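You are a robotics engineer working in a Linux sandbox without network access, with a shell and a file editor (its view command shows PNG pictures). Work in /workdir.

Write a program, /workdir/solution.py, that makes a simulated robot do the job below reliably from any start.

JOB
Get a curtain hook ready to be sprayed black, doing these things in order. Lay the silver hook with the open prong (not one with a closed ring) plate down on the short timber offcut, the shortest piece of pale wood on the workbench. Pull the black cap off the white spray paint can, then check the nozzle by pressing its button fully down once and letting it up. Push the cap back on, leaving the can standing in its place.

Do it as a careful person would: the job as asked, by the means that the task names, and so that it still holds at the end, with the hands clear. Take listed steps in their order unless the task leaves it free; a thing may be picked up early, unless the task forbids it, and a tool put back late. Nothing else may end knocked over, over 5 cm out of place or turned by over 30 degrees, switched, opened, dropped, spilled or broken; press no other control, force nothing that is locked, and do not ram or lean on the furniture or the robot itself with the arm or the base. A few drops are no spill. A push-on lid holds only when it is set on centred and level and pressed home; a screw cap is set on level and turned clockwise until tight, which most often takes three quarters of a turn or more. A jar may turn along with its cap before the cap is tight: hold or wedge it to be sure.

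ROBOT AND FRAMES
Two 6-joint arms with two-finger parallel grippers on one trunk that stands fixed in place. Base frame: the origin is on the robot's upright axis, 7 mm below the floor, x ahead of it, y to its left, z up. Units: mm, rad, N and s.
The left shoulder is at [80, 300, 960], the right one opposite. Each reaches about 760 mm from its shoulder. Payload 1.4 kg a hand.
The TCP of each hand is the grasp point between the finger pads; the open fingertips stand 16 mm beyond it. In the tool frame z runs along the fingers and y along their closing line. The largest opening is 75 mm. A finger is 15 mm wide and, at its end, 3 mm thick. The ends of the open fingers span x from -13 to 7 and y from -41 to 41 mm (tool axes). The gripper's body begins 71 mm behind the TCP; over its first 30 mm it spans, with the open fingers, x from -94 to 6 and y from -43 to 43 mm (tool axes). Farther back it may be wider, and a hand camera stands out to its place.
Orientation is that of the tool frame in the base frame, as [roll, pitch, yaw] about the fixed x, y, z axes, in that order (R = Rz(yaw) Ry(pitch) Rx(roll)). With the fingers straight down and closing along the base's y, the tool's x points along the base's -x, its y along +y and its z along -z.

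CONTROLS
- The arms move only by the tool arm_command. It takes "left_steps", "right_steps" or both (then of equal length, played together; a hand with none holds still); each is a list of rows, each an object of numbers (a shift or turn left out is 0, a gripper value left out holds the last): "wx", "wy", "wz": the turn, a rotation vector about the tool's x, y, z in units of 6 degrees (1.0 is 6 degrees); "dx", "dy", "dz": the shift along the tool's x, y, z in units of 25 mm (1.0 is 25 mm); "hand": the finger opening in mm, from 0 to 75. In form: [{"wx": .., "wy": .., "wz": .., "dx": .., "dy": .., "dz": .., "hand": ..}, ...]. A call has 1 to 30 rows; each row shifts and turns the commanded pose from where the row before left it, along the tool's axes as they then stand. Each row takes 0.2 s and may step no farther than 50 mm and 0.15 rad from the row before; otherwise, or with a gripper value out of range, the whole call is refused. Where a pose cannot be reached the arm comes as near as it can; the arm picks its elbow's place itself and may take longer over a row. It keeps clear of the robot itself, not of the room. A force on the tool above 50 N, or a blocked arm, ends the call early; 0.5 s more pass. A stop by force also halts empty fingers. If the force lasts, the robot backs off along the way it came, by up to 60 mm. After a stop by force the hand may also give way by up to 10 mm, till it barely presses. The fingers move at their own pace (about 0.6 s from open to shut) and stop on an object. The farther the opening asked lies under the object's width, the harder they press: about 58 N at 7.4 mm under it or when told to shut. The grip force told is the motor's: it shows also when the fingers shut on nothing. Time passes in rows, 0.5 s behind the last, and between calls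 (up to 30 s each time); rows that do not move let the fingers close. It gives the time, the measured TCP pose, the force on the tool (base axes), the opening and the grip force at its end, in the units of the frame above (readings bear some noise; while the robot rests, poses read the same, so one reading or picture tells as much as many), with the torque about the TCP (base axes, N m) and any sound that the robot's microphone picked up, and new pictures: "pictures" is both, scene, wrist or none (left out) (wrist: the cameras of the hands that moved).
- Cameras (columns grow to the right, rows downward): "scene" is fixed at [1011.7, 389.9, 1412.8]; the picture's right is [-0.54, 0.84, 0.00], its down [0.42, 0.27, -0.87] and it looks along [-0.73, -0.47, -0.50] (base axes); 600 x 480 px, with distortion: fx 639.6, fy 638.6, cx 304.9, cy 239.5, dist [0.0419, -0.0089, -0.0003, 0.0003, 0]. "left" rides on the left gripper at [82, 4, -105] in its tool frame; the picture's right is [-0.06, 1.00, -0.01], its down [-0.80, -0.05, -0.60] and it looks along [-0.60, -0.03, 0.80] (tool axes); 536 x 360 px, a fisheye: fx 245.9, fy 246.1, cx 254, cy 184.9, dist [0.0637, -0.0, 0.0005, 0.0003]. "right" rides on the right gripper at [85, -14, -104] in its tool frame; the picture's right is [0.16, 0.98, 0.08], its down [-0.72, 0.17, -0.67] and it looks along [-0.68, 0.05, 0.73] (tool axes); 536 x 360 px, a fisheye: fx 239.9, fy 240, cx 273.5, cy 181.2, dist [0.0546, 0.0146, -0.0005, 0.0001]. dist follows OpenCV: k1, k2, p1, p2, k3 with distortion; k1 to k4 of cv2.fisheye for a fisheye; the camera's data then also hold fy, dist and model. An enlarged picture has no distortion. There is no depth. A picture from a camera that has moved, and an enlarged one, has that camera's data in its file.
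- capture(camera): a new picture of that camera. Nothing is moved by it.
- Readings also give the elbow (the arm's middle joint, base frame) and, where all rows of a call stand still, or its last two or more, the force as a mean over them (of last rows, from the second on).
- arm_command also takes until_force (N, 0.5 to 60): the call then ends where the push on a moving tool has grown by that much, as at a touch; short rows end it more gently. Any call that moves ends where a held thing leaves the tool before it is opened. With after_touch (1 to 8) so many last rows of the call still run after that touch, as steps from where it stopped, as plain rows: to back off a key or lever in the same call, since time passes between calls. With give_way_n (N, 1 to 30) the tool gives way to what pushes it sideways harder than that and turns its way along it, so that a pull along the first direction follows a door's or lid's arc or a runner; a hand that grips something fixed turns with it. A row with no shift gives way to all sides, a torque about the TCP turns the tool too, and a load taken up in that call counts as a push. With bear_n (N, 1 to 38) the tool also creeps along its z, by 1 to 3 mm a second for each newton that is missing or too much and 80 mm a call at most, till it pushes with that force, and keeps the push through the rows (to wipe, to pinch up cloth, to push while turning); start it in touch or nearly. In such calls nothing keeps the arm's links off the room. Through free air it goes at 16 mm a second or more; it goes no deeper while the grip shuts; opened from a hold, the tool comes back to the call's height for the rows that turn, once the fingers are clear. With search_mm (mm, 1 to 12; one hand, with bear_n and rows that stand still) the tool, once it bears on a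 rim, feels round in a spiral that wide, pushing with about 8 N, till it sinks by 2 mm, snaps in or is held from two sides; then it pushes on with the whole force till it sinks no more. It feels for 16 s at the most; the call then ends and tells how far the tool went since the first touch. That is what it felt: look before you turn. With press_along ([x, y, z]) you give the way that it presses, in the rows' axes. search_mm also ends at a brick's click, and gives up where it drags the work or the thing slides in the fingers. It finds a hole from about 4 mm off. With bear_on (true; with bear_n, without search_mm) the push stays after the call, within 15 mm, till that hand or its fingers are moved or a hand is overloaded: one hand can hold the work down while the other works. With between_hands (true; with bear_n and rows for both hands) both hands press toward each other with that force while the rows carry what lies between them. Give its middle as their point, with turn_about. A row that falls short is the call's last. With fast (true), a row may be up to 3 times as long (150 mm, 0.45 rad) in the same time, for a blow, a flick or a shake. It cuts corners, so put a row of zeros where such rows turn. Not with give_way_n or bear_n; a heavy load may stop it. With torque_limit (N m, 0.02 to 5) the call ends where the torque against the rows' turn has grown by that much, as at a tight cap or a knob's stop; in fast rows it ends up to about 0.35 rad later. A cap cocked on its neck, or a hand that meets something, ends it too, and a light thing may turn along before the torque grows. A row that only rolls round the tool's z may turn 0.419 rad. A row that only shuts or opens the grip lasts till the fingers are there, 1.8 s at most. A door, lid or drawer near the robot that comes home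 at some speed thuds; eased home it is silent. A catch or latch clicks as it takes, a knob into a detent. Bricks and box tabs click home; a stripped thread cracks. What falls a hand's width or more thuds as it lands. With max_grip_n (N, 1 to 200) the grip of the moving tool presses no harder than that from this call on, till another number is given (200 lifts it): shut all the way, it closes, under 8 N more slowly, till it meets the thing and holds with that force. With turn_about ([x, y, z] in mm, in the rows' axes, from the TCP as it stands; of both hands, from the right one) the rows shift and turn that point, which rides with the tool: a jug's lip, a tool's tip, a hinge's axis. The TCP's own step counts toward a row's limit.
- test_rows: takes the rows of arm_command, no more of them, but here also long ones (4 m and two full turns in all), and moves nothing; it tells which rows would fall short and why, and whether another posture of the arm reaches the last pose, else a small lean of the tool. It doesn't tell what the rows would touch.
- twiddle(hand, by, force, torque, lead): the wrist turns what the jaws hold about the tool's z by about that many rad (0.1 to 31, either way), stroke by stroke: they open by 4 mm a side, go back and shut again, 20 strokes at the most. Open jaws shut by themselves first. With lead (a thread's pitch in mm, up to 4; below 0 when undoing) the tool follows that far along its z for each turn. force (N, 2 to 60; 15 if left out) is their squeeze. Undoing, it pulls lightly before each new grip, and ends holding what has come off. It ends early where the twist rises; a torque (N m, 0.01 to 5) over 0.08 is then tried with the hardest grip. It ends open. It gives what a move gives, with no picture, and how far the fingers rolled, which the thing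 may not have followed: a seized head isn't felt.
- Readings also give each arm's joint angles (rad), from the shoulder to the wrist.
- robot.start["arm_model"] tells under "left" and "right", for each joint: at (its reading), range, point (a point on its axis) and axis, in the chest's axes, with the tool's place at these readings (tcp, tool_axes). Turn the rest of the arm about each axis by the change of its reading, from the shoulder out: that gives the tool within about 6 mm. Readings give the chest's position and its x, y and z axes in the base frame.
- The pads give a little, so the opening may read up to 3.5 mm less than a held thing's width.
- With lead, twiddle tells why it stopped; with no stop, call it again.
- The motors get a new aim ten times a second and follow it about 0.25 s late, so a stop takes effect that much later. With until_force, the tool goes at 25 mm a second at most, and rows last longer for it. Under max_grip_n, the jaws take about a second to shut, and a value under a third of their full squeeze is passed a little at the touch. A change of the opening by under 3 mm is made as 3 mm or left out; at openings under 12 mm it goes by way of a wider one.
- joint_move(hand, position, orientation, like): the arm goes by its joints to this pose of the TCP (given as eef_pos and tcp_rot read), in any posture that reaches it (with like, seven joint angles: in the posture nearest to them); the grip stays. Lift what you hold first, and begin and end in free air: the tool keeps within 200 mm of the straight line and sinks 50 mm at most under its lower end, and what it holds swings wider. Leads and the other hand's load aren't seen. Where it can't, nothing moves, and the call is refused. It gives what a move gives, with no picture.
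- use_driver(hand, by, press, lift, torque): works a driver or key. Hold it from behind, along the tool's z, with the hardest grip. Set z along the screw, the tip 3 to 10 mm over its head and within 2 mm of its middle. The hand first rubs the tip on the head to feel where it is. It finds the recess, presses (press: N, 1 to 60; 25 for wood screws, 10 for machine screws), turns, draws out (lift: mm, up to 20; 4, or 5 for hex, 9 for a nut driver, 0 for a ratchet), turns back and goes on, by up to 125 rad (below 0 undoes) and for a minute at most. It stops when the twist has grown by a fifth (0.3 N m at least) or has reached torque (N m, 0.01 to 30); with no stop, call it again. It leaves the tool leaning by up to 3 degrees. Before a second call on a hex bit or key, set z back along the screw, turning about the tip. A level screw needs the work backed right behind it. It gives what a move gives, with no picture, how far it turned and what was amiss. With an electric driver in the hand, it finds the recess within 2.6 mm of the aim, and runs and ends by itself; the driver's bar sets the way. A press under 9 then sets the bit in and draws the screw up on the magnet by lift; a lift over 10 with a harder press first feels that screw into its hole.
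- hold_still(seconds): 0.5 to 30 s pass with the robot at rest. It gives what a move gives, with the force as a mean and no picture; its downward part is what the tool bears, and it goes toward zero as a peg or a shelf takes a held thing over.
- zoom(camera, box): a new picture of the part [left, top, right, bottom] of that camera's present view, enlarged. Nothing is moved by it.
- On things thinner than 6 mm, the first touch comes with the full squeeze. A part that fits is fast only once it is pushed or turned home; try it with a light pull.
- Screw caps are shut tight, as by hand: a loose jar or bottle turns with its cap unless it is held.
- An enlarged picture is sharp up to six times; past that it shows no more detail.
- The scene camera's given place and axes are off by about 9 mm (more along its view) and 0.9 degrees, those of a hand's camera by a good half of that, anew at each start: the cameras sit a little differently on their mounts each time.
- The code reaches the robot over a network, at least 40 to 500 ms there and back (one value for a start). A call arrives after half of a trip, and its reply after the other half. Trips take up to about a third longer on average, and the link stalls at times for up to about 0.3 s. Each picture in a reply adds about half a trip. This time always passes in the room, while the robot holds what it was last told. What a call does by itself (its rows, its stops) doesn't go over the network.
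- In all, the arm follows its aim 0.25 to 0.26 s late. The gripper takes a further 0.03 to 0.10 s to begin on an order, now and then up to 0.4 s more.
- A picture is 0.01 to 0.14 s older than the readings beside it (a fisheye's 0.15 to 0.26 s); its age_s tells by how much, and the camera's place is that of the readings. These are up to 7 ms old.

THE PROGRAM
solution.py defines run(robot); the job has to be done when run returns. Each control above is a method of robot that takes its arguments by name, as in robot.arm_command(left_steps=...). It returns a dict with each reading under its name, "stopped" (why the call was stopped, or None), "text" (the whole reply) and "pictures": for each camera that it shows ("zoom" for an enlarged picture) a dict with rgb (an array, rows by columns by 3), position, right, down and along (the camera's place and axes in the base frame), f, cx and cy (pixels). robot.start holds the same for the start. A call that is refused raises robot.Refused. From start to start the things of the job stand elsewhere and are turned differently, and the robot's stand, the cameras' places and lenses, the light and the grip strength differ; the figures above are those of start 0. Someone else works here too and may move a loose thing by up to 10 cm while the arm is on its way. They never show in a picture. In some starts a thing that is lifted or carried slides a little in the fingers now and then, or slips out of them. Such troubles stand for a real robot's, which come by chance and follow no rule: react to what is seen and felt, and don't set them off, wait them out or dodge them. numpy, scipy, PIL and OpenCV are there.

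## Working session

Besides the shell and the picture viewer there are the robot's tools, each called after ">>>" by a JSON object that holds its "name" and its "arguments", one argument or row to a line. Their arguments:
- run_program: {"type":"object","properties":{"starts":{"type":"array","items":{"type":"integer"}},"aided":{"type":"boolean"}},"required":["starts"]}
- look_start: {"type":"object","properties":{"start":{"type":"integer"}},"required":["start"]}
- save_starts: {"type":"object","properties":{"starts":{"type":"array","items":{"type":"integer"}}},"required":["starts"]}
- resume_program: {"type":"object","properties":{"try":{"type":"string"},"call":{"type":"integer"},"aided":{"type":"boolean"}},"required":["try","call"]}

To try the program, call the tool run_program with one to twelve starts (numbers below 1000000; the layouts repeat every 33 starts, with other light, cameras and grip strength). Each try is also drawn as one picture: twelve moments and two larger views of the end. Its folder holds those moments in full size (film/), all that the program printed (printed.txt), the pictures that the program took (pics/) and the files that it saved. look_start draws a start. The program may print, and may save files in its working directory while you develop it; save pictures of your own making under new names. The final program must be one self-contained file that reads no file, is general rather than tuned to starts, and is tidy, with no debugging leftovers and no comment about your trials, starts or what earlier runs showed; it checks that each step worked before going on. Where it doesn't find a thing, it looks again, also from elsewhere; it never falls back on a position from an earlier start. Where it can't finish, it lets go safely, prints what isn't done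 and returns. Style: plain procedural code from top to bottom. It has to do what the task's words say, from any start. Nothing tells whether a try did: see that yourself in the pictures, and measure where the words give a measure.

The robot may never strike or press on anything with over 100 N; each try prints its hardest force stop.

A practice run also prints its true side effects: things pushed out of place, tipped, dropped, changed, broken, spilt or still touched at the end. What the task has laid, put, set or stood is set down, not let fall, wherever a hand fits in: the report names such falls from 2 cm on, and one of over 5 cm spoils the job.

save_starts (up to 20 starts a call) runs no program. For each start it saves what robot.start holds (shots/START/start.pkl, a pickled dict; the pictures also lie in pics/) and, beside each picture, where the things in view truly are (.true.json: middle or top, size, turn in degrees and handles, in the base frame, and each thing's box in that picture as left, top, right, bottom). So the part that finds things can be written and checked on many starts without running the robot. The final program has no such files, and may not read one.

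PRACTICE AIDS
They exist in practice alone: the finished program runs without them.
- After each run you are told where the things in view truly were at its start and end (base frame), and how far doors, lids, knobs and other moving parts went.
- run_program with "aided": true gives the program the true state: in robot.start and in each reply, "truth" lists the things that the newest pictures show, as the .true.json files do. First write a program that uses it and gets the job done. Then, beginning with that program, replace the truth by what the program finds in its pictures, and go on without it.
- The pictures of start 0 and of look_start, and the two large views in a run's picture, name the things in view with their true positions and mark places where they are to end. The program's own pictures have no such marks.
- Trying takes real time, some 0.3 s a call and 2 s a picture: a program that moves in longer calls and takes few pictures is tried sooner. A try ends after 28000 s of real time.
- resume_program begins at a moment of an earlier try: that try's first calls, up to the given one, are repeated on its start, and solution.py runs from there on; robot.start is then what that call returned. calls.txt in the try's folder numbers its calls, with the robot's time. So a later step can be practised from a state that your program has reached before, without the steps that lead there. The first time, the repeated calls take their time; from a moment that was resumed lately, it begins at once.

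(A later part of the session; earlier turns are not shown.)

>>> {"name": "run_program", "arguments": {
  "starts": [31,7],
  "aided": true
}}

```text
start 31: the program ran to its end; ended at 359 s after 155 calls; force stops 0; side effects: spray can/cap is still touched; picture: runs/016_start31/film.png
truly, at the start (base frame, mm): open hook middle [577.0, 197.0, 833.0], turned 150.0 degrees; timber offcut middle [540.0, 37.0, 829.0], turned 123.0 degrees; spray paint can middle [531.0, -137.0, 899.0], turned 102.0 degrees; glue bottle middle [555.0, -324.0, 897.0], turned 49.0 degrees; spray can cap middle [531.0, -137.0, 993.0], turned 102.0 degrees; pilot bit middle [684.0, -259.0, 867.0], turned -77.0 degrees; bit block middle [684.0, -259.0, 827.0], turned -77.0 degrees; long driver bit middle [694.0, -298.0, 857.0], turned -77.0 degrees; ring hook middle [734.0, 166.0, 820.0], turned -99.0 degrees; wood screw middle [657.0, -41.0, 813.0], turned -33.0 degrees; hook ring middle [756.0, 163.0, 815.0], turned to -7.0 degrees (shut -7.0, open 187.0); drill battery middle [760.0, -122.0, 839.0], turned -89.0 degrees; ring hook middle [747.0, 72.0, 820.0], turned -71.0 degrees; blue cordless drill middle [771.0, -122.0, 976.0], turned -89.0 degrees; drill battery middle [798.0, -452.0, 839.0], turned -131.0 degrees; wood screw middle [729.0, -32.0, 813.0], turned 168.0 degrees
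truly, at the end (base frame, mm): open hook middle [521.0, 67.0, 871.0], turned 123.0 degrees; timber offcut middle [540.0, 37.0, 829.0], turned 123.0 degrees; spray paint can middle [533.0, -137.0, 899.0], turned 101.0 degrees; spray button middle [533.0, -137.0, 999.0], slid to -0.0 (shut 0.0, open 4.0); spray can cap middle [463.0, -450.0, 831.0], turned 42.0 degrees; glue bottle middle [555.0, -324.0, 897.0], turned 49.0 degrees; long driver bit middle [694.0, -298.0, 857.0], turned -77.0 degrees; bit block middle [684.0, -259.0, 827.0], turned -77.0 degrees; pilot bit middle [684.0, -259.0, 867.0], turned -77.0 degrees; drill battery middle [798.0, -452.0, 839.0], turned -131.0 degrees; hand brush middle [792.0, -573.0, 848.0], turned -3.0 degrees; drill battery middle [760.0, -122.0, 839.0], turned -89.0 degrees
truly, parts that move: hook ring turns from -7 (shut) to 187 (open) degrees: -7 at the start, -7 to -7 on the way, -7 at the end; blue drill direction switch slides from -5 (shut) to 5 (open) mm: 5 at the start, 5 to 5 on the way, 5 at the end; blue drill lamp switch slides from 0 (shut) to 13 (open) mm: 0 at the start, 0 to 0 on the way, 0 at the end; blue drill speed switch slides from 0 (shut) to 13 (open) mm: 0 at the start, 0 to 0 on the way, 0 at the end; blue drill trigger slides from 0 (shut) to 9 (open) mm: -0 at the start, -0 to -0 on the way, -0 at the end; hook ring turns from -7 (shut) to 187 (open) degrees: -7 at the start, -7 to -7 on the way, -7 at the end; hook ring turns from -7 (shut) to 187 (open) degrees: -7 at the start, -7 to -7 on the way, -7 at the end; hook ring turns from -7 (shut) to 187 (open) degrees: -7 at the start, -7 to -7 on the way, -7 at the end
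3256 1276 642
popped at 7
travel 0.1 tip [ 1.  -0.2  0.5] [3.9 2.  3.8] -0.0 [([532.0, -137.0, 899.0], 0)] None
travel 4.0 tip [ 0.9 -0.2  0. ] [ 2.4  1.  26.8] 4.0 [([533.0, -137.0, 899.0], 0)] click
travel 0.2 tip [-9.  -3.1 37.2] [-5.8 -2.2 -4.5] -0.0 [([533.0, -137.0, 899.0], 0)] None
Traceback (most recent call last):
<run_path>.Trouble: the fingers missed the cap

cpu 38 calls 156

start 7: the program ran to its end; ended at 363 s after 153 calls; force stops 0; side effects: spray button is still touched; picture: runs/016_start7/film.png
truly, at the start (base frame, mm): open hook middle [489.0, 254.0, 829.0], turned 126.0 degrees; timber offcut middle [529.0, 53.0, 825.0], turned -156.0 degrees; spray paint can middle [650.0, -119.0, 896.0], turned -83.0 degrees; glue bottle middle [610.0, 386.0, 894.0], turned 167.0 degrees; long driver bit middle [706.0, -246.0, 854.0], turned -115.0 degrees; ring hook middle [704.0, 260.0, 817.0], turned -22.0 degrees; hook ring middle [712.0, 281.0, 812.0], turned to -7.0 degrees (shut -7.0, open 187.0); spray can cap middle [650.0, -119.0, 989.0], turned -83.0 degrees; pilot bit middle [723.0, -210.0, 864.0], turned -115.0 degrees; bit block middle [723.0, -210.0, 823.0], turned -115.0 degrees; ring hook middle [723.0, 152.0, 817.0], turned -136.0 degrees; hook ring middle [739.0, 136.0, 812.0], turned to -7.0 degrees (shut -7.0, open 187.0); wood screw middle [705.0, 55.0, 809.0], turned 10.0 degrees; drill battery middle [809.0, -274.0, 836.0], turned -37.0 degrees; wood screw middle [774.0, 93.0, 809.0], turned 136.0 degrees; two-by-four middle [697.0, 626.0, 825.0], turned -84.0 degrees
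truly, at the end (base frame, mm): open hook middle [530.0, 51.0, 867.0], turned -157.0 degrees; timber offcut middle [528.0, 54.0, 825.0], turned -156.0 degrees; spray paint can middle [652.0, -119.0, 896.0], turned -82.0 degrees; spray button middle [652.0, -119.0, 996.0], slid to -0.0 (shut 0.0, open 4.0); blue cordless drill middle [791.0, -21.0, 973.0], turned -79.0 degrees; blue drill direction switch middle [807.0, -23.0, 1004.0], slid to 5.0 (shut -5.0, open 5.0); blue drill speed switch middle [799.0, -20.0, 1082.0], slid to 0.0 (shut 0.0, open 13.0); pilot bit middle [723.0, -210.0, 864.0], turned -115.0 degrees; long driver bit middle [706.0, -246.0, 854.0], turned -115.0 degrees; bit block middle [723.0, -210.0, 823.0], turned -115.0 degrees; spray can cap middle [503.0, -200.0, 827.0], turned -99.0 degrees; drill battery middle [781.0, -23.0, 836.0], turned -79.0 degrees; blue drill clutch collar middle [873.0, -6.0, 1046.0], turned to 120.0 degrees (shut 0.0, open 300.0); wood screw middle [705.0, 55.0, 809.0], turned 10.0 degrees; drill battery middle [809.0, -274.0, 836.0], turned -37.0 degrees; blue drill chuck middle [915.0, 2.0, 1046.0], turned to -0.0 degrees (shut 0.0, open 360.0)
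truly, parts that move: hook ring turns from -7 (shut) to 187 (open) degrees: -7 at the start, -7 to -7 on the way, -7 at the end; hook ring turns from -7 (shut) to 187 (open) degrees: -7 at the start, -7 to -7 on the way, -7 at the end; hook ring turns from -7 (shut) to 187 (open) degrees: -7 at the start, -7 to -7 on the way, -7 at the end; blue drill speed switch slides from 0 (shut) to 13 (open) mm: 0 at the start, 0 to 0 on the way, 0 at the end; hook ring turns from -7 (shut) to 187 (open) degrees: -7 at the start, -7 to -7 on the way, -7 at the end; hook ring turns from -7 (shut) to 187 (open) degrees: -7 at the start, -7 to -7 on the way, -7 at the end; blue drill direction switch slides from -5 (shut) to 5 (open) mm: 5 at the start, 5 to 5 on the way, 5 at the end; blue drill clutch collar turns from 0 (shut) to 300 (open) degrees: 120 at the start, 120 to 120 on the way, 120 at the end
3801 1516 1012
popped at 7
travel 0.0 tip [2.  0.4 1.1] [5.  1.2 4. ] -0.0 [([650.0, -119.0, 896.0], 0)] None
STOP  0.0001], [0.0, 1.0, 0.0], [-0.0001, 0.0, 1.0]] | heard: click | stops so far: 1 | stopped in row 11 (right hand): the arm was blocked (hand on something outside); the commanded pose is now the measured one
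Traceback (most recent call last):
<run_path>.Trouble: an arm stopped: stopped in row 11 (right hand): the arm was blocked (hand on something outside); the commanded pose is now the measured one

cpu 39 calls 154
```

```bash
cd /workdir && wc -l src/*.py dev/*.py && cat src/00_head.py src/10_geometry.py
```

```text
    44 src/00_head.py
   203 src/10_geometry.py
   104 src/20_fit.py
   108 src/30_calibrate.py
   153 src/40_shapes.py
   108 src/50_find.py
    86 src/60_clear.py
   130 src/70_move.py
   125 src/80_survey.py
   335 src/90_job.py
     9 dev/bare_bench.py
    46 dev/dbg.py
     4 dev/ed.py
    49 dev/exp1.py
    39 dev/exp2.py
    24 dev/exp3.py
    21 dev/geo.py
    29 dev/kin.py
    60 dev/lib.py
    15 dev/mont.py
    45 dev/probe2.py
    24 dev/probe3.py
    29 dev/probe4.py
    34 dev/probe_common.py
    43 dev/sfm.py
    13 dev/t1.py
    30 dev/t10.py
    12 dev/t11.py
    13 dev/t12.py
    15 dev/t13.py
    29 dev/t14.py
    21 dev/t15.py
    34 dev/t16.py
    37 dev/t2.py
    22 dev/t3.py
     8 dev/t4.py
    19 dev/t5.py
    20 dev/t6.py
    32 dev/t7.py
    26 dev/t8.py
     6 dev/t9.py
    43 dev/truecam.py
    16 dev/truth.py
  2263 total
"""Lay the open curtain hook on the timber offcut, then uncap, test and recap the spray can."""
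from types import SimpleNamespace as Record

import cv2
import numpy as np
from scipy import ndimage
from scipy.optimize import least_squares
from scipy.spatial import ConvexHull, cKDTree
from scipy.spatial.distance import cdist
from scipy.spatial.transform import Rotation

UP = np.array([0.0, 0.0, 1.0])

# Slices of a finger from its tip to its root: tool z, lowest tool x, thickness.
FINGER = [(16, -8, 3), (-12, -37, 8), (-35, -58, 16), (-60, -94, 26), (-70, -94, 26)]


# A finger's outline as its camera sees it: tool x, distance from the pad's face, tool z.
FINGER_OUTLINE = [(6, 19.6, -42), (6, 7.15, -11.8), (5.5, 2.7, 15.5), (5.5, 0, 15.5), (-7.2, 0, 15.5),
                  (-37, 2, -14), (-58, 3.85, -35)]
JOINT_OFFSET_SPREAD = np.radians([0.4, 0.35, 0.35, 2, 2, 2])
JOINT_PLAY = np.radians([0.1, 0.07, 0.1, 0.02, 0.03, 0.03])
JOINT_FRICTION = np.array([0.0033, 0.010, 0.0055, 0.0035, 0.0033, 0.003])  # rad by which a joint trails its order
LEAST_TURN = np.array([0.0006, 0.0006, 0.0006, 0.0015, 0.002, 0.004])
JOINT_STIFFNESS = np.array([80e3, 80e3, 80e3, 10e3, 10e3, 10e3])  # N mm / rad


# Shapes of the things (mm). Each thing's origin lies in the middle of its underside.
OFFCUT = np.array([200.0, 89.0, 38.0])
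PLATE = np.array([80.0, 37.0, 2.5])
HOLE_X, HOLE_Y, HOLE_RADIUS = 31.0, 10.5, 2.7
PRONG_RADIUS, PRONG_BEND, PRONG_RISE, PRONG_END = 2.75, 15.0, 28.0, 18.0
CAN_RADIUS, BAND_LOW, BAND_HIGH, LABEL_TOP = 33.0, 37.0, 62.5, 150.0
DOME_FOOT, DOME_KNEE, DOME_TOP = (30.8, 158.0), (26.5, 167.5), (14.9, 178.8)  # radius, height
BUTTON_RADIUS, BUTTON_FOOT, BUTTON_TOP, BUTTON_TRAVEL = 7.45, 183.6, 194.4, 4.0
CAP_SEAT, CAP_HEIGHT, CAP_RADIUS = 156.7, 46.7, 32.4
CAP_RIM, CAP_KNEE, CAP_TOP = (CAP_RADIUS, 0.0), (31.85, 43.7), (29.7, CAP_HEIGHT)

FINGERTIP = np.array([5.5, 0.0, 15.7])
CAP_SINK = 4.7  # by so much the cap looks lower where it stands on the bench
CAP_LIFT = 48.0  # takes the cap clear over the button
GRAIN = 6.0  # radius of the balls that stand for obstacles
BENCH_GUESS, TRAVEL_HEIGHT = 800.0, 1080.0
LOOKOUTS = [(350, 400, 5, 70), (410, 300, 0, 64), (370, 110, -20, 66), (340, 200, -10, 70)]  # x, y, heading, dip
# ---------------------------------------------------------------- geometry

def rot(vector):
    return cv2.Rodrigues(np.array(vector, float))[0]


def rotvec(matrix):
    return Rotation.from_matrix(matrix).as_rotvec()


def unit(vectors):
    return vectors / (np.linalg.norm(vectors, axis=-1, keepdims=True) + 1e-12)


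def frame(position, axes=np.eye(3)):
    pose = np.eye(4)
    pose[:3, :3], pose[:3, 3] = axes, position
    return pose


def apply(pose, points):
    return np.asarray(points, float) @ pose[:3, :3].T + pose[:3, 3]


def shifted(pose, shift):
    return frame(pose[:3, 3] + shift, pose[:3, :3])


def nudged(pose, change):
    """The pose shifted by change[:3] and turned about itself by change[3:6]."""
    return frame(pose[:3, 3] + change[:3], rot(change[3:6]) @ pose[:3, :3])


def difference(goal, pose):
    return np.r_[goal[:3, 3] - pose[:3, 3], rotvec(goal[:3, :3] @ pose[:3, :3].T)]


def flat_pose(x, y, z, yaw=0.0):
    return frame([x, y, z], rot([0, 0, yaw]))


def yaw_of(pose):
    return np.arctan2(pose[1, 0], pose[0, 0])


def tilt_of(pose):
    return np.degrees(np.arccos(np.clip(pose[2, 2], -1, 1)))


def turn_between(a, b):
    """The shortest rotation that takes direction a to direction b."""
    axis = np.cross(a, b)
    return rot(unit(axis) * np.arctan2(np.linalg.norm(axis), np.dot(a, b)))


def aim(heading, dip):
    """Tool axes for a compass heading and a dip (degrees), closing line level."""
    return rot([0, 0, np.radians(heading)]) @ rot([0, np.radians(90 + dip), 0])


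def grid(*axes):
    return np.stack(np.meshgrid(*axes, indexing="ij"), -1).astype(float)


def forward(arm, joints):
    """Tool pose, Jacobian and joint places for the joint angles."""
    turn, shift, axes, places = np.eye(3), np.zeros(3), [], []
    for axis, point, angle in zip(arm.axes, arm.points, joints - arm.zero):
        axes.append(turn @ axis)
        places.append(turn @ point + shift)
        step = rot(axis * angle)
        turn, shift = turn @ step, shift + turn @ (point - step @ point)
    pose, axes, places = frame(shift, turn) @ arm.tool, np.array(axes), np.array(places)
    return pose, np.r_[np.cross(axes, pose[:3, 3] - places).T, axes.T], places


def inverse(arm, pose, joints, margin=0.0):
    """Joint angles for the pose, or None if it lies out of reach."""
    weight = np.array([1, 1, 1, 200, 200, 200.0])
    low, high = arm.limits[:, 0] + margin, arm.limits[:, 1] - margin
    for _ in range(25):
        reached, jacobian, _ = forward(arm, joints)
        error, jacobian = difference(pose, reached) * weight, jacobian * weight[:, None]
        if np.linalg.norm(error) < 0.02:
            return joints
        step = np.linalg.solve(jacobian.T @ jacobian + 4 * np.eye(6), jacobian.T @ error)
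        joints = np.clip(joints + step / max(1, abs(step).max() / 0.4), low, high)
    return None


def read_pose(arm, reply):
    return frame(reply[arm.name + "_eef_pos"], Rotation.from_euler("xyz", reply[arm.name + "_tcp_rot"]).as_matrix())


def make_arm(start, name):
    model, used = start["arm_model"][name], [0, 1, 3, 4, 5, 6]
    chest = frame(start["chest position"], np.array(start["chest axes"]).T)
    arm = Record(name=name, used=used, index=int(name == "right"), side=1 if name == "left" else -1)
    arm.zero, arm.limits = np.array(model["at"])[used], np.array(model["range"])[used]
    arm.axes = unit(np.array(model["axis"])[used]) @ chest[:3, :3].T
    arm.points = apply(chest, np.array(model["point"])[used])
    arm.tool = chest @ frame(model["tcp"], rot(rotvec(np.array(model["tool_axes"]).T)))
    arm.mount = np.linalg.inv(read_pose(arm, start)) @ camera_pose(start["pictures"][name])
    arm.joints, arm.held, arm.hold = arm.zero, None, None
    arm.offset, arm.play, arm.sag, arm.push = np.zeros((4, 6))
    take_readings(arm, start)
    arm.order, arm.lens = arm.joints, make_view(start["pictures"][name], arm)
    return arm


def take_readings(arm, reply):
    coarse = np.array(reply[arm.name + "_joint angles"])[arm.used]
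    fine = inverse(arm, read_pose(arm, reply), coarse, -0.2)
    joints = coarse if fine is None else fine
    arm.play, arm.joints = np.clip(arm.play + arm.joints - joints, -JOINT_PLAY, JOINT_PLAY), joints
    arm.gap = reply[arm.name + "_finger_gap"]
    arm.force = np.array(reply.get(arm.name + "_mean force", reply[arm.name + "_contact_force"]))


def true_joints(arm):
    return arm.joints + arm.play + arm.offset


def tool_pose(arm):
    """Where the tool truly is, going by the readings and the calibration."""
    return forward(arm, true_joints(arm))[0]


# ---------------------------------------------------------------- pictures

def camera_pose(picture):
    return frame(picture["position"], rot(rotvec(np.c_[picture["right"], picture["down"], picture["along"]])))


def make_view(picture, arm=None):
    """A picture with its lens and its best known pose. Colours are kept as logarithms."""
    view = Record(arm=arm, rgb=np.asarray(picture["rgb"], np.uint8), model=picture.get("model"), dist=picture.get("dist"))
    view.focal = np.array([picture["f"], picture.get("fy", picture["f"])])
    view.centre = np.array([picture["cx"], picture["cy"]])
    view.log = np.log(cv2.GaussianBlur(view.rgb.astype(np.float32), (0, 0), 0.7) + 12)
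    view.pose = camera_pose(picture)
    if arm is not None:
        view.joints, view.gap, view.pose = arm.joints + arm.play, arm.gap, tool_pose(arm) @ arm.mount
    view.clear = clear_pixels(view)
    return view


def lens(view, points):
    """Pixels of points that are given in the camera's own axes."""
    xy, z = points[..., :2], points[..., 2:]
    if view.model == "fisheye":
        radius = np.linalg.norm(xy, axis=-1, keepdims=True) + 1e-9
        angle = np.arctan2(radius, z)
        xy = xy / radius * angle * np.polyval(np.r_[view.dist[::-1], 1], np.minimum(angle, 1.4) ** 2)
    else:
        xy = np.where(z > 1, xy / np.maximum(z, 1), 50.0)
        if view.dist is not None:
            square = np.minimum((xy ** 2).sum(-1, keepdims=True), 1)
            xy = xy * (1 + view.dist[0] * square + view.dist[1] * square ** 2)
    return xy * view.focal + view.centre


def project(view, points):
    return lens(view, (points - view.pose[:3, 3]) @ view.pose[:3, :3])


def pixel_rays(view, pixels):
    """Unit rays of a hand camera's pixels, in the camera's own axes."""
    xy = (pixels - view.centre) / view.focal
    radius = np.linalg.norm(xy, axis=-1, keepdims=True) + 1e-9
    angle = np.arctan(radius)
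    if view.model == "fisheye":
        for _ in range(8):
            angle = radius / np.polyval(np.r_[view.dist[::-1], 1], angle ** 2)
    return np.concatenate([xy / radius * np.sin(angle), np.cos(angle)], -1)


def sample(image, pixels):
    """Image values at an array of pixels; zero outside the picture."""
    flat = np.clip(pixels.reshape(-1, 2), -9, 9999).astype(np.float32)
    padded = np.r_[flat, np.zeros((-len(flat) % 1024, 2), np.float32)].reshape(-1, 1024, 2)
    values = cv2.remap(image, padded, None, cv2.INTER_LINEAR)
    return values.reshape((-1,) + image.shape[2:])[:len(flat)].reshape(pixels.shape[:-1] + image.shape[2:])


def clear_pixels(view):
    """1 where the picture shows the room, 0 on the camera's own hand and the lens's rim."""
    clear = np.ones(view.rgb.shape[:2], np.float32)
    if view.arm is not None:
        parts = [grid([-95, -65, -35, -5, 8], np.linspace(-70, 70, 9), [-68, -130]).reshape(-1, 3)]
        for side in (-1, 1):
            slices = [grid([low, 7], side * (view.gap / 2 + np.array([0, thick])), [z]).reshape(-1, 3)
                      for z, low, thick in FINGER]
            parts += [np.r_[a, b] for a, b in zip(slices, slices[1:])]
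        for part in parts:
            points = apply(np.linalg.inv(view.arm.mount), part)
            pixels = lens(view, points[points[:, 2] > 5])
            cv2.fillConvexPoly(clear, cv2.convexHull(np.round(pixels).astype(np.int32)), 0)
    if view.model == "fisheye":
        clear[cv2.blur(view.rgb.max(2), (3, 3)) < 4] = 0
    return cv2.erode(clear, np.ones((7, 7)), borderValue=0)
```

```bash
cd /workdir && cat src/90_job.py
```

```text
# ---------------------------------------------------------------- handling

def levelled(pose):
    return flat_pose(*pose[:3, 3], yaw_of(pose))


def option(goal, way, cost=0.0, **more):
    """A goal pose, reached in a straight line from goal + way."""
    poses = [shifted(goal, share * way) for share in np.linspace(0, 1, int(np.linalg.norm(way) / 40) + 2)]
    return Record(goal=goal, way=way, cost=cost, poses=poses, **more)


def close_in(job, arm, thing, choice, turn=0.0, least=0.5):
    """Bring the tool to the choice's goal, which goes with the thing, looking anew after each step."""
    travel(job, arm, shifted(choice.goal, choice.way))
    local, length = np.linalg.inv(levelled(thing.pose)) @ choice.goal, np.linalg.norm(choice.way)
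    for doubt, rest in ((7, min(length, 75)), (2.5, min(0.6 * length, 45)), (2, min(0.25 * length, 20)), (2, 0)):
        thing.pose = levelled(thing.pose)
        pose = see(job, arm, thing, [doubt, doubt, doubt / 2, 0.5, 0.5, turn], least)
        goal = frame(apply(pose, local[:3, 3]), (levelled(pose) @ local)[:3, :3])
        move(job, arm, shifted(goal, rest * unit(choice.way)), 12, 1.5)
    see(job, arm, thing, [2, 2, 1, 0.3, 0.3, turn], least)
    choice.goal = levelled(thing.pose) @ local
    return goal


def take(job, arm, thing, width):
    grip(job, arm, 0)
    if abs(arm.gap - width) > 4.5:
        raise Trouble(f"the fingers missed the {thing.name}")
    arm.held, arm.hold = thing, np.linalg.inv(tool_pose(arm)) @ thing.pose


def let_go(job, arm, gap, way):
    grip(job, arm, gap)
    arm.held = None
    move(job, arm, shifted(tool_pose(arm), way), 12)


def set_down(job, arm, goal):
    """Lower the held thing till it rests on something."""
    move(job, arm, shifted(goal, 10 * UP), 12, 2.5)
    for depth in (3, 8, 13, 18):
        move(job, arm, shifted(goal, -depth * UP), 8)
        if tool_pose(arm)[2, 3] > goal[2, 3] - depth + 4.5:
            move(job, arm, shifted(tool_pose(arm), -UP), 8)
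            arm.held.pose = tool_pose(arm) @ arm.hold
            return
    raise Trouble(f"the {arm.held.name} does not come to rest")


# ---------------------------------------------------------------- the hook

def hook_grasps():
    """Grasps of the prong in the hook's own axes: by its flat sides, or across its bend."""
    grasps = []
    for dip in (80, 70, 60, 50, 42):
        for heading in (0, 90, 180, 270):
            axes, across = aim(heading, dip), heading % 180 > 0
            place = [PRONG_BEND, 0, 24] if across else np.array([PRONG_BEND, 0, 41]) + 6 * axes[:, 2] + 4 * axes[:, 0]
            grasps.append(Record(local=frame(place, axes), cost=4 * across + abs(dip - 68) / 6,
                                 width=2 * PRONG_RADIUS + across * 2 * PRONG_BEND, opening=60 if across else 36))
    return grasps


def hook_places(job, hold):
    """Ways to set the hook on the offcut: well inside its edges, and toward the end away from the can."""
    places = []
    for along in (-35, 0, 35):
        for yaw in np.radians(range(0, 360, 20)):
            local = flat_pose(along, 0, OFFCUT[2], yaw)
            hook = levelled(job.offcut.pose) @ local
            near = max(230 - np.linalg.norm(hook[:2, 3] - job.can.pose[:2, 3]), 0)
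            cost = 0.5 * max(overhang(job, hook) + 20, 0) + abs(along) / 20 + near / 8
            places.append(option(hook @ np.linalg.inv(hold), 45 * UP, cost, local=local))
    return places


def pick_hook(job):
    arm, hook, plans = job.left, job.hook, []
    rooms = room_around(job, arm, hook), room_around(job, arm, hook, job.offcut)
    for grasp in hook_grasps():
        goal = levelled(hook.pose) @ grasp.local
        try:
            pick = rank_choices(rooms[0], arm, grasp.opening, [option(goal, 30 * (UP - goal[:3, 2]), grasp.cost)])[0]
            place = rank_choices(rooms[1], arm, grasp.opening, hook_places(job, np.linalg.inv(grasp.local)))[0]
            plans.append((pick.cost + place.cost, pick, grasp))
        except Trouble:
            continue
    if not plans:
        raise Trouble("the hook cannot be reached")
    _, pick, grasp = min(plans, key=lambda plan: plan[0])
    tell("pick", pick)  #DBG
    grip(job, arm, grasp.opening)
    close_in(job, arm, hook, pick, 2)
    take(job, arm, hook, grasp.width)
    move(job, arm, shifted(tool_pose(arm), pick.way), 12)
    see(job, arm, hook, [2, 2, 2, 3, 3, 3])


def place_hook(job):
    arm, hook = job.left, job.hook
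    opening = min(arm.gap + 28, 75)
    place = rank_choices(room_around(job, arm, job.offcut), arm, opening, hook_places(job, arm.hold))[0]
    tell("place", place)  #DBG
    travel(job, arm, shifted(place.goal, place.way))
    see(job, arm, job.offcut, [6, 6, 3, 0.5, 0.5, 2], 0.45)
    see(job, arm, hook, [2, 2, 2, 3, 3, 3])
    set_down(job, arm, levelled(job.offcut.pose) @ place.local @ np.linalg.inv(arm.hold))
    let_go(job, arm, opening, 30 * (UP - tool_pose(arm)[:3, 2]))
    see(job, arm, hook, [4, 4, 2, 1, 1, 4])


def hook_is_laid(job):
    height = job.hook.pose[2, 3] - job.offcut.pose[2, 3] - OFFCUT[2]
    return job.left.held is not job.hook and abs(height) < 8 and tilt_of(job.hook.pose) < 6 and overhang(job, job.hook.pose) < 0


# ---------------------------------------------------------------- the can

def bearing(arm, point):
    return np.degrees(np.arctan2(point[1] - arm.points[0, 1], point[0] - arm.points[0, 0]))


def beside(base, heading, dip, height, short=0.0):
    """A grasp of an upright round thing, with the TCP so many mm short of its axis."""
    return frame(base[:3, 3] + UP * height - short * spokes(np.radians(heading)), aim(heading, dip))


def cap_grasps(cap, lift):
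    """Grasps of the upright cap, the steeper the better, from which it can be lifted."""
    grasps = [option(beside(cap, heading, dip, 29), lift * UP - 55 * aim(heading, dip)[:, 2], abs(dip - 65) / 5)
              for heading in range(-90, 91, 10) for dip in (30, 35, 40, 45, 50, 55, 60, 70)]
    for grasp in grasps:
        grasp.poses.append(shifted(grasp.goal, CAP_LIFT * UP))
    return grasps


def overlap(hold, grasp):
    """A cost for hands whose headings are so alike that one hides the cap from the other."""
    return max(85 - heading_of(grasp) + heading_of(hold), 0) ** 2 / 60


def hold_can(job):
    """Steady the can with the left hand, in a way that leaves the right hand room at its top."""
    arm, can, room = job.left, levelled(job.can.pose), room_around(job, job.left, job.right, job.can)
    holds = [option(beside(can, heading, dip, height, 3), 40 * UP - 62 * spokes(np.radians(heading)))
             for heading in range(-100, 11, 10) for dip in (5, 12) for height in (95, 105, 115, 125)]
    grasps = rank_choices(room, job.right, 75, cap_grasps(shifted(can, CAP_SEAT * UP), 0))[:40]
    hold = min(rank_choices(room, arm, 75, holds), key=lambda hold: hold.cost + min(
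        grasp.cost + crowding(gap_between(hold.bodies[0], grasp.bodies[0])) + overlap(hold.goal, grasp.goal)
        for grasp in grasps))
    tell("hold", hold)  #DBG
    grip(job, arm, 75)
    close_in(job, arm, job.can, hold)
    take(job, arm, job.can, 2 * CAN_RADIUS)


def pull_cap(job):
    left, right, can, cap = job.left, job.right, job.can, job.cap
    grasps = cap_grasps(shifted(can.pose, CAP_SEAT * UP), 0)
    for grasp in grasps:
        grasp.cost += overlap(tool_pose(left), grasp.goal)
    grasp = rank_choices(room_around(job, right, can), right, 75, grasps)[0]
    tell("pull", grasp)  #DBG
    grip(job, right, 75)
    close_in(job, right, can, grasp)
    cap.pose = can.pose @ frame(CAP_SEAT * UP)
    take(job, right, cap, 2 * CAP_RADIUS)
    seated = tool_pose(right)
    for force in range(3, 32, 2):
        bear(job, [(left, -(force + 3) * UP), (right, force * (UP + 0.1 * unit(grasp.way * [1, 1, 0])))])
        trace(job, left, "pull %d" % force); trace(job, right, "pull")  #DBG
        if tool_pose(right)[2, 3] > seated[2, 3] + 15:
            break
    print("popped at", force)  #DBG
    right.push = np.zeros(6)
    dress_can(can, False)
    move(job, right, shifted(seated, CAP_LIFT * UP), 12, 3)
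    bear(job, [(left, 0 * UP)])
    see(job, right, cap, [2, 2, 2, 3, 3, 0])
    see(job, right, can, [2, 2, 2, 0.5, 0.5, 0], 0.4)


def release_can(job):
    arm = job.left
    let_go(job, arm, 75, 40 * UP - 62 * spokes(np.radians(heading_of(tool_pose(arm)))))
    travel(job, arm, lookout(arm, 0))


def cap_places(arm, point, way, cost):
    """Ways to bring the held cap upright to a point."""
    turn = bearing(arm, point) - heading_of(np.linalg.inv(arm.hold))
    return [option(flat_pose(*point, np.radians(turn + aside)) @ np.linalg.inv(arm.hold), way, cost + abs(aside) / 15)
            for aside in range(-45, 46, 15)]


def park_cap(job):
    arm, places = job.right, []
    for x, y, free in job.spots[job.spots[:, 2] > 48]:
        distance = np.linalg.norm([x, y] - job.can.pose[:2, 3])
        if distance < 420 and y < 100:
            way = 140 * UP - 30 * spokes(np.radians(bearing(arm, [x, y])))
            places += cap_places(arm, [x, y, job.bench - CAP_SINK], way, max(85 - free, 0) / 3 + distance / 50)[::3]
    place = rank_choices(room_around(job, arm), arm, 75, places)[0]
    tell("park", place)  #DBG
    spot = (place.goal @ arm.hold)[:3, 3]
    travel(job, arm, shifted(place.goal, place.way))
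    move(job, arm, shifted(place.goal, 0.25 * place.way))
    see(job, arm, job.cap, [3, 3, 3, 5, 5, 0])
    set_down(job, arm, flat_pose(*spot, yaw_of(job.cap.pose)) @ np.linalg.inv(arm.hold))
    let_go(job, arm, 75, 0.4 * place.way)
    job.cap.outline = parked_cap_outline
    see(job, arm, job.cap, [3, 3, 2, 1, 1, 0])
    move(job, arm, shifted(place.goal, place.way))


def watch_button(job, can):
    """How far the button is down, and where the fingertips are from the middle of its top."""
    view = look_at(job, job.right, apply(can, job.can.middle), job.can.radius)
    can, marks = fit_pose([view], neck_outline, can, [3, 3, 3, 0.7, 0.7, 0])
    button, more = fit_pose([view], button_outline, shifted(can, -2 * UP), [0.2, 0.2, 2, 0, 0, 0])
    snap(job, "neck", [view], neck_outline, can, marks); snap(job, "button", [view], button_outline, button, more)  #DBG
    if min(share_found(marks), share_found(more)) < 0.4:
        raise Trouble("the button is not to be seen")
    tip = apply(np.linalg.inv(button) @ tool_pose(job.right), FINGERTIP) - BUTTON_TOP * UP
    print("travel %.1f" % (can[2, 3] - button[2, 3]), "tip", tip, job.right.force, tr(job)[1], tr(job)[0][:1], job.reply.get("heard"))  #DBG
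    return can[2, 3] - button[2, 3], tip


def touch_button(job):
    """Rest the shut fingertips lightly on the middle of the button."""
    arm, top = job.right, job.can.pose[:3, 3] + BUTTON_TOP * UP
    slants = [(aim(bearing(arm, top) + aside, dip), abs(dip - 75) + abs(aside) / 3)
              for aside in range(-30, 31, 15) for dip in range(27, 78, 3)]
    touches = [option(frame(top + 8 * UP - axes @ FINGERTIP, axes), -22 * axes[:, 2], cost) for axes, cost in slants]
    touch = rank_choices(room_around(job, arm, job.can), arm, 0, touches)[0]
    tell("press", touch)  #DBG
    grip(job, arm, 0)
    for _ in range(4):
        over = close_in(job, arm, job.can, touch)
        move(job, arm, shifted(over, -13 * UP), 5)
        bear(job, [(arm, -3 * UP)])
        tip = watch_button(job, job.can.pose)[1]
        if np.linalg.norm(tip[:2]) < 3 and abs(tip[2]) < 2:
            return shifted(over, 10 * UP + touch.way)
        bear(job, [(arm, 0 * UP)])
        move(job, arm, shifted(over, touch.way), 12)
    raise Trouble("the fingertips do not settle on the button")


def press_button(job):
    arm, away = job.right, touch_button(job)
    under_hand = np.linalg.inv(tool_pose(arm)) @ shifted(job.can.pose, 3 * UP)
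    job.tested = True
    for force in (31, 40):
        bear(job, [(arm, -force * UP)], 8)
        job.tested = watch_button(job, tool_pose(arm) @ under_hand)[0] > BUTTON_TRAVEL - 0.4
        if job.tested:
            break
    bear(job, [(arm, 0 * UP)], 8)
    move(job, arm, away, 12)
    if watch_button(job, job.can.pose)[0] > 1.5 or not job.tested:
        raise Trouble("the button did not go fully down and up")


def pick_cap(job):
    arm, cap = job.right, job.cap
    grasps = cap_grasps(cap.pose, 90)
    seat = apply(job.can.pose, CAP_SEAT * UP)
    for grasp in grasps:
        over = beside(frame(seat), bearing(arm, seat), dip_of(grasp.goal), 29 + CAP_LIFT)
        grasp.cost += 100 if reach(arm, over) is None else strain(reach(arm, over))
    grasp = rank_choices(room_around(job, arm, cap), arm, 75, grasps)[0]
    tell("pick cap", grasp)  #DBG
    grip(job, arm, 75)
    close_in(job, arm, cap, grasp)
    take(job, arm, cap, 2 * CAP_RADIUS)
    cap.outline = cap_outline
    move(job, arm, shifted(tool_pose(arm), grasp.way), 15)
    see(job, arm, cap, [3, 3, 3, 5, 5, 0])


def push_cap_on(job):
    arm, can, cap = job.right, job.can, job.cap
    places = cap_places(arm, apply(can.pose, CAP_SEAT * UP), CAP_LIFT * UP, 0)
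    place = rank_choices(room_around(job, arm, can), arm, 75, places)[0]
    tell("refit", place)  #DBG
    travel(job, arm, shifted(place.goal, place.way))
    for doubt, height in ((5, 42), (2, 26), (2, 13), (2, 6), (2, 0)):
        see(job, arm, cap, [doubt, doubt, doubt, doubt, doubt, 0])
        see(job, arm, can, [doubt, doubt, doubt, 0.3, 0.3, 0], 0.25)
        print("   rel", cap.pose[:3, 3] - apply(can.pose, CAP_SEAT * UP), tr(job))  #DBG
        goal = frame(apply(can.pose, (CAP_SEAT + height) * UP), turn_between(cap.pose[:3, 2], UP) @ cap.pose[:3, :3])
        move(job, arm, goal @ np.linalg.inv(arm.hold), 10, 1.2 if height else None)
    for force in range(3, 38, 3):
        heard = bear(job, [(arm, -force * UP)])
        see(job, arm, cap, [2, 2, 2, 2, 2, 0], 0.3); see(job, arm, can, [2, 2, 2, 0.3, 0.3, 0], 0.1)  #DBG
        trace(job, arm, "push %d" % force); print("    rel", cap.pose[:3, 3] - apply(can.pose, CAP_SEAT * UP), tr(job))  #DBG
        if heard:
            print("heard", heard, force)  #DBG
            break
    bear(job, [(arm, 0 * UP)], 5)
    let_go(job, arm, 75, -55 * tool_pose(arm)[:3, 2])
    cap.pose, job.sealed = None, True
    dress_can(can, True)
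    see(job, arm, can, [2, 2, 2, 0.5, 0.5, 0])


def next_step(job):
    if job.left.held is job.can:
        return pull_cap if job.can.capped else release_can
    if not hook_is_laid(job):
        return place_hook if job.left.held else pick_hook
    if job.sealed:
        return None
    if job.right.held:
        return push_cap_on if job.tested else park_cap
    if job.can.capped:
        return hold_can
    return pick_cap if job.tested else press_button


def run(robot):
    left, right, things = make_arm(robot.start, "left"), make_arm(robot.start, "right"), make_things()
    job = Record(robot=robot, left=left, right=right, arms=[left, right], things=list(things.values()), **things)
    job.tested = job.sealed = False
    dress_can(job.can, True)
    find_things(job, survey(job))
    travel(job, right, lookout(right, 0))
    while next_step(job):
        next_step(job)(job)
    travel(job, right, lookout(right, 0))
```

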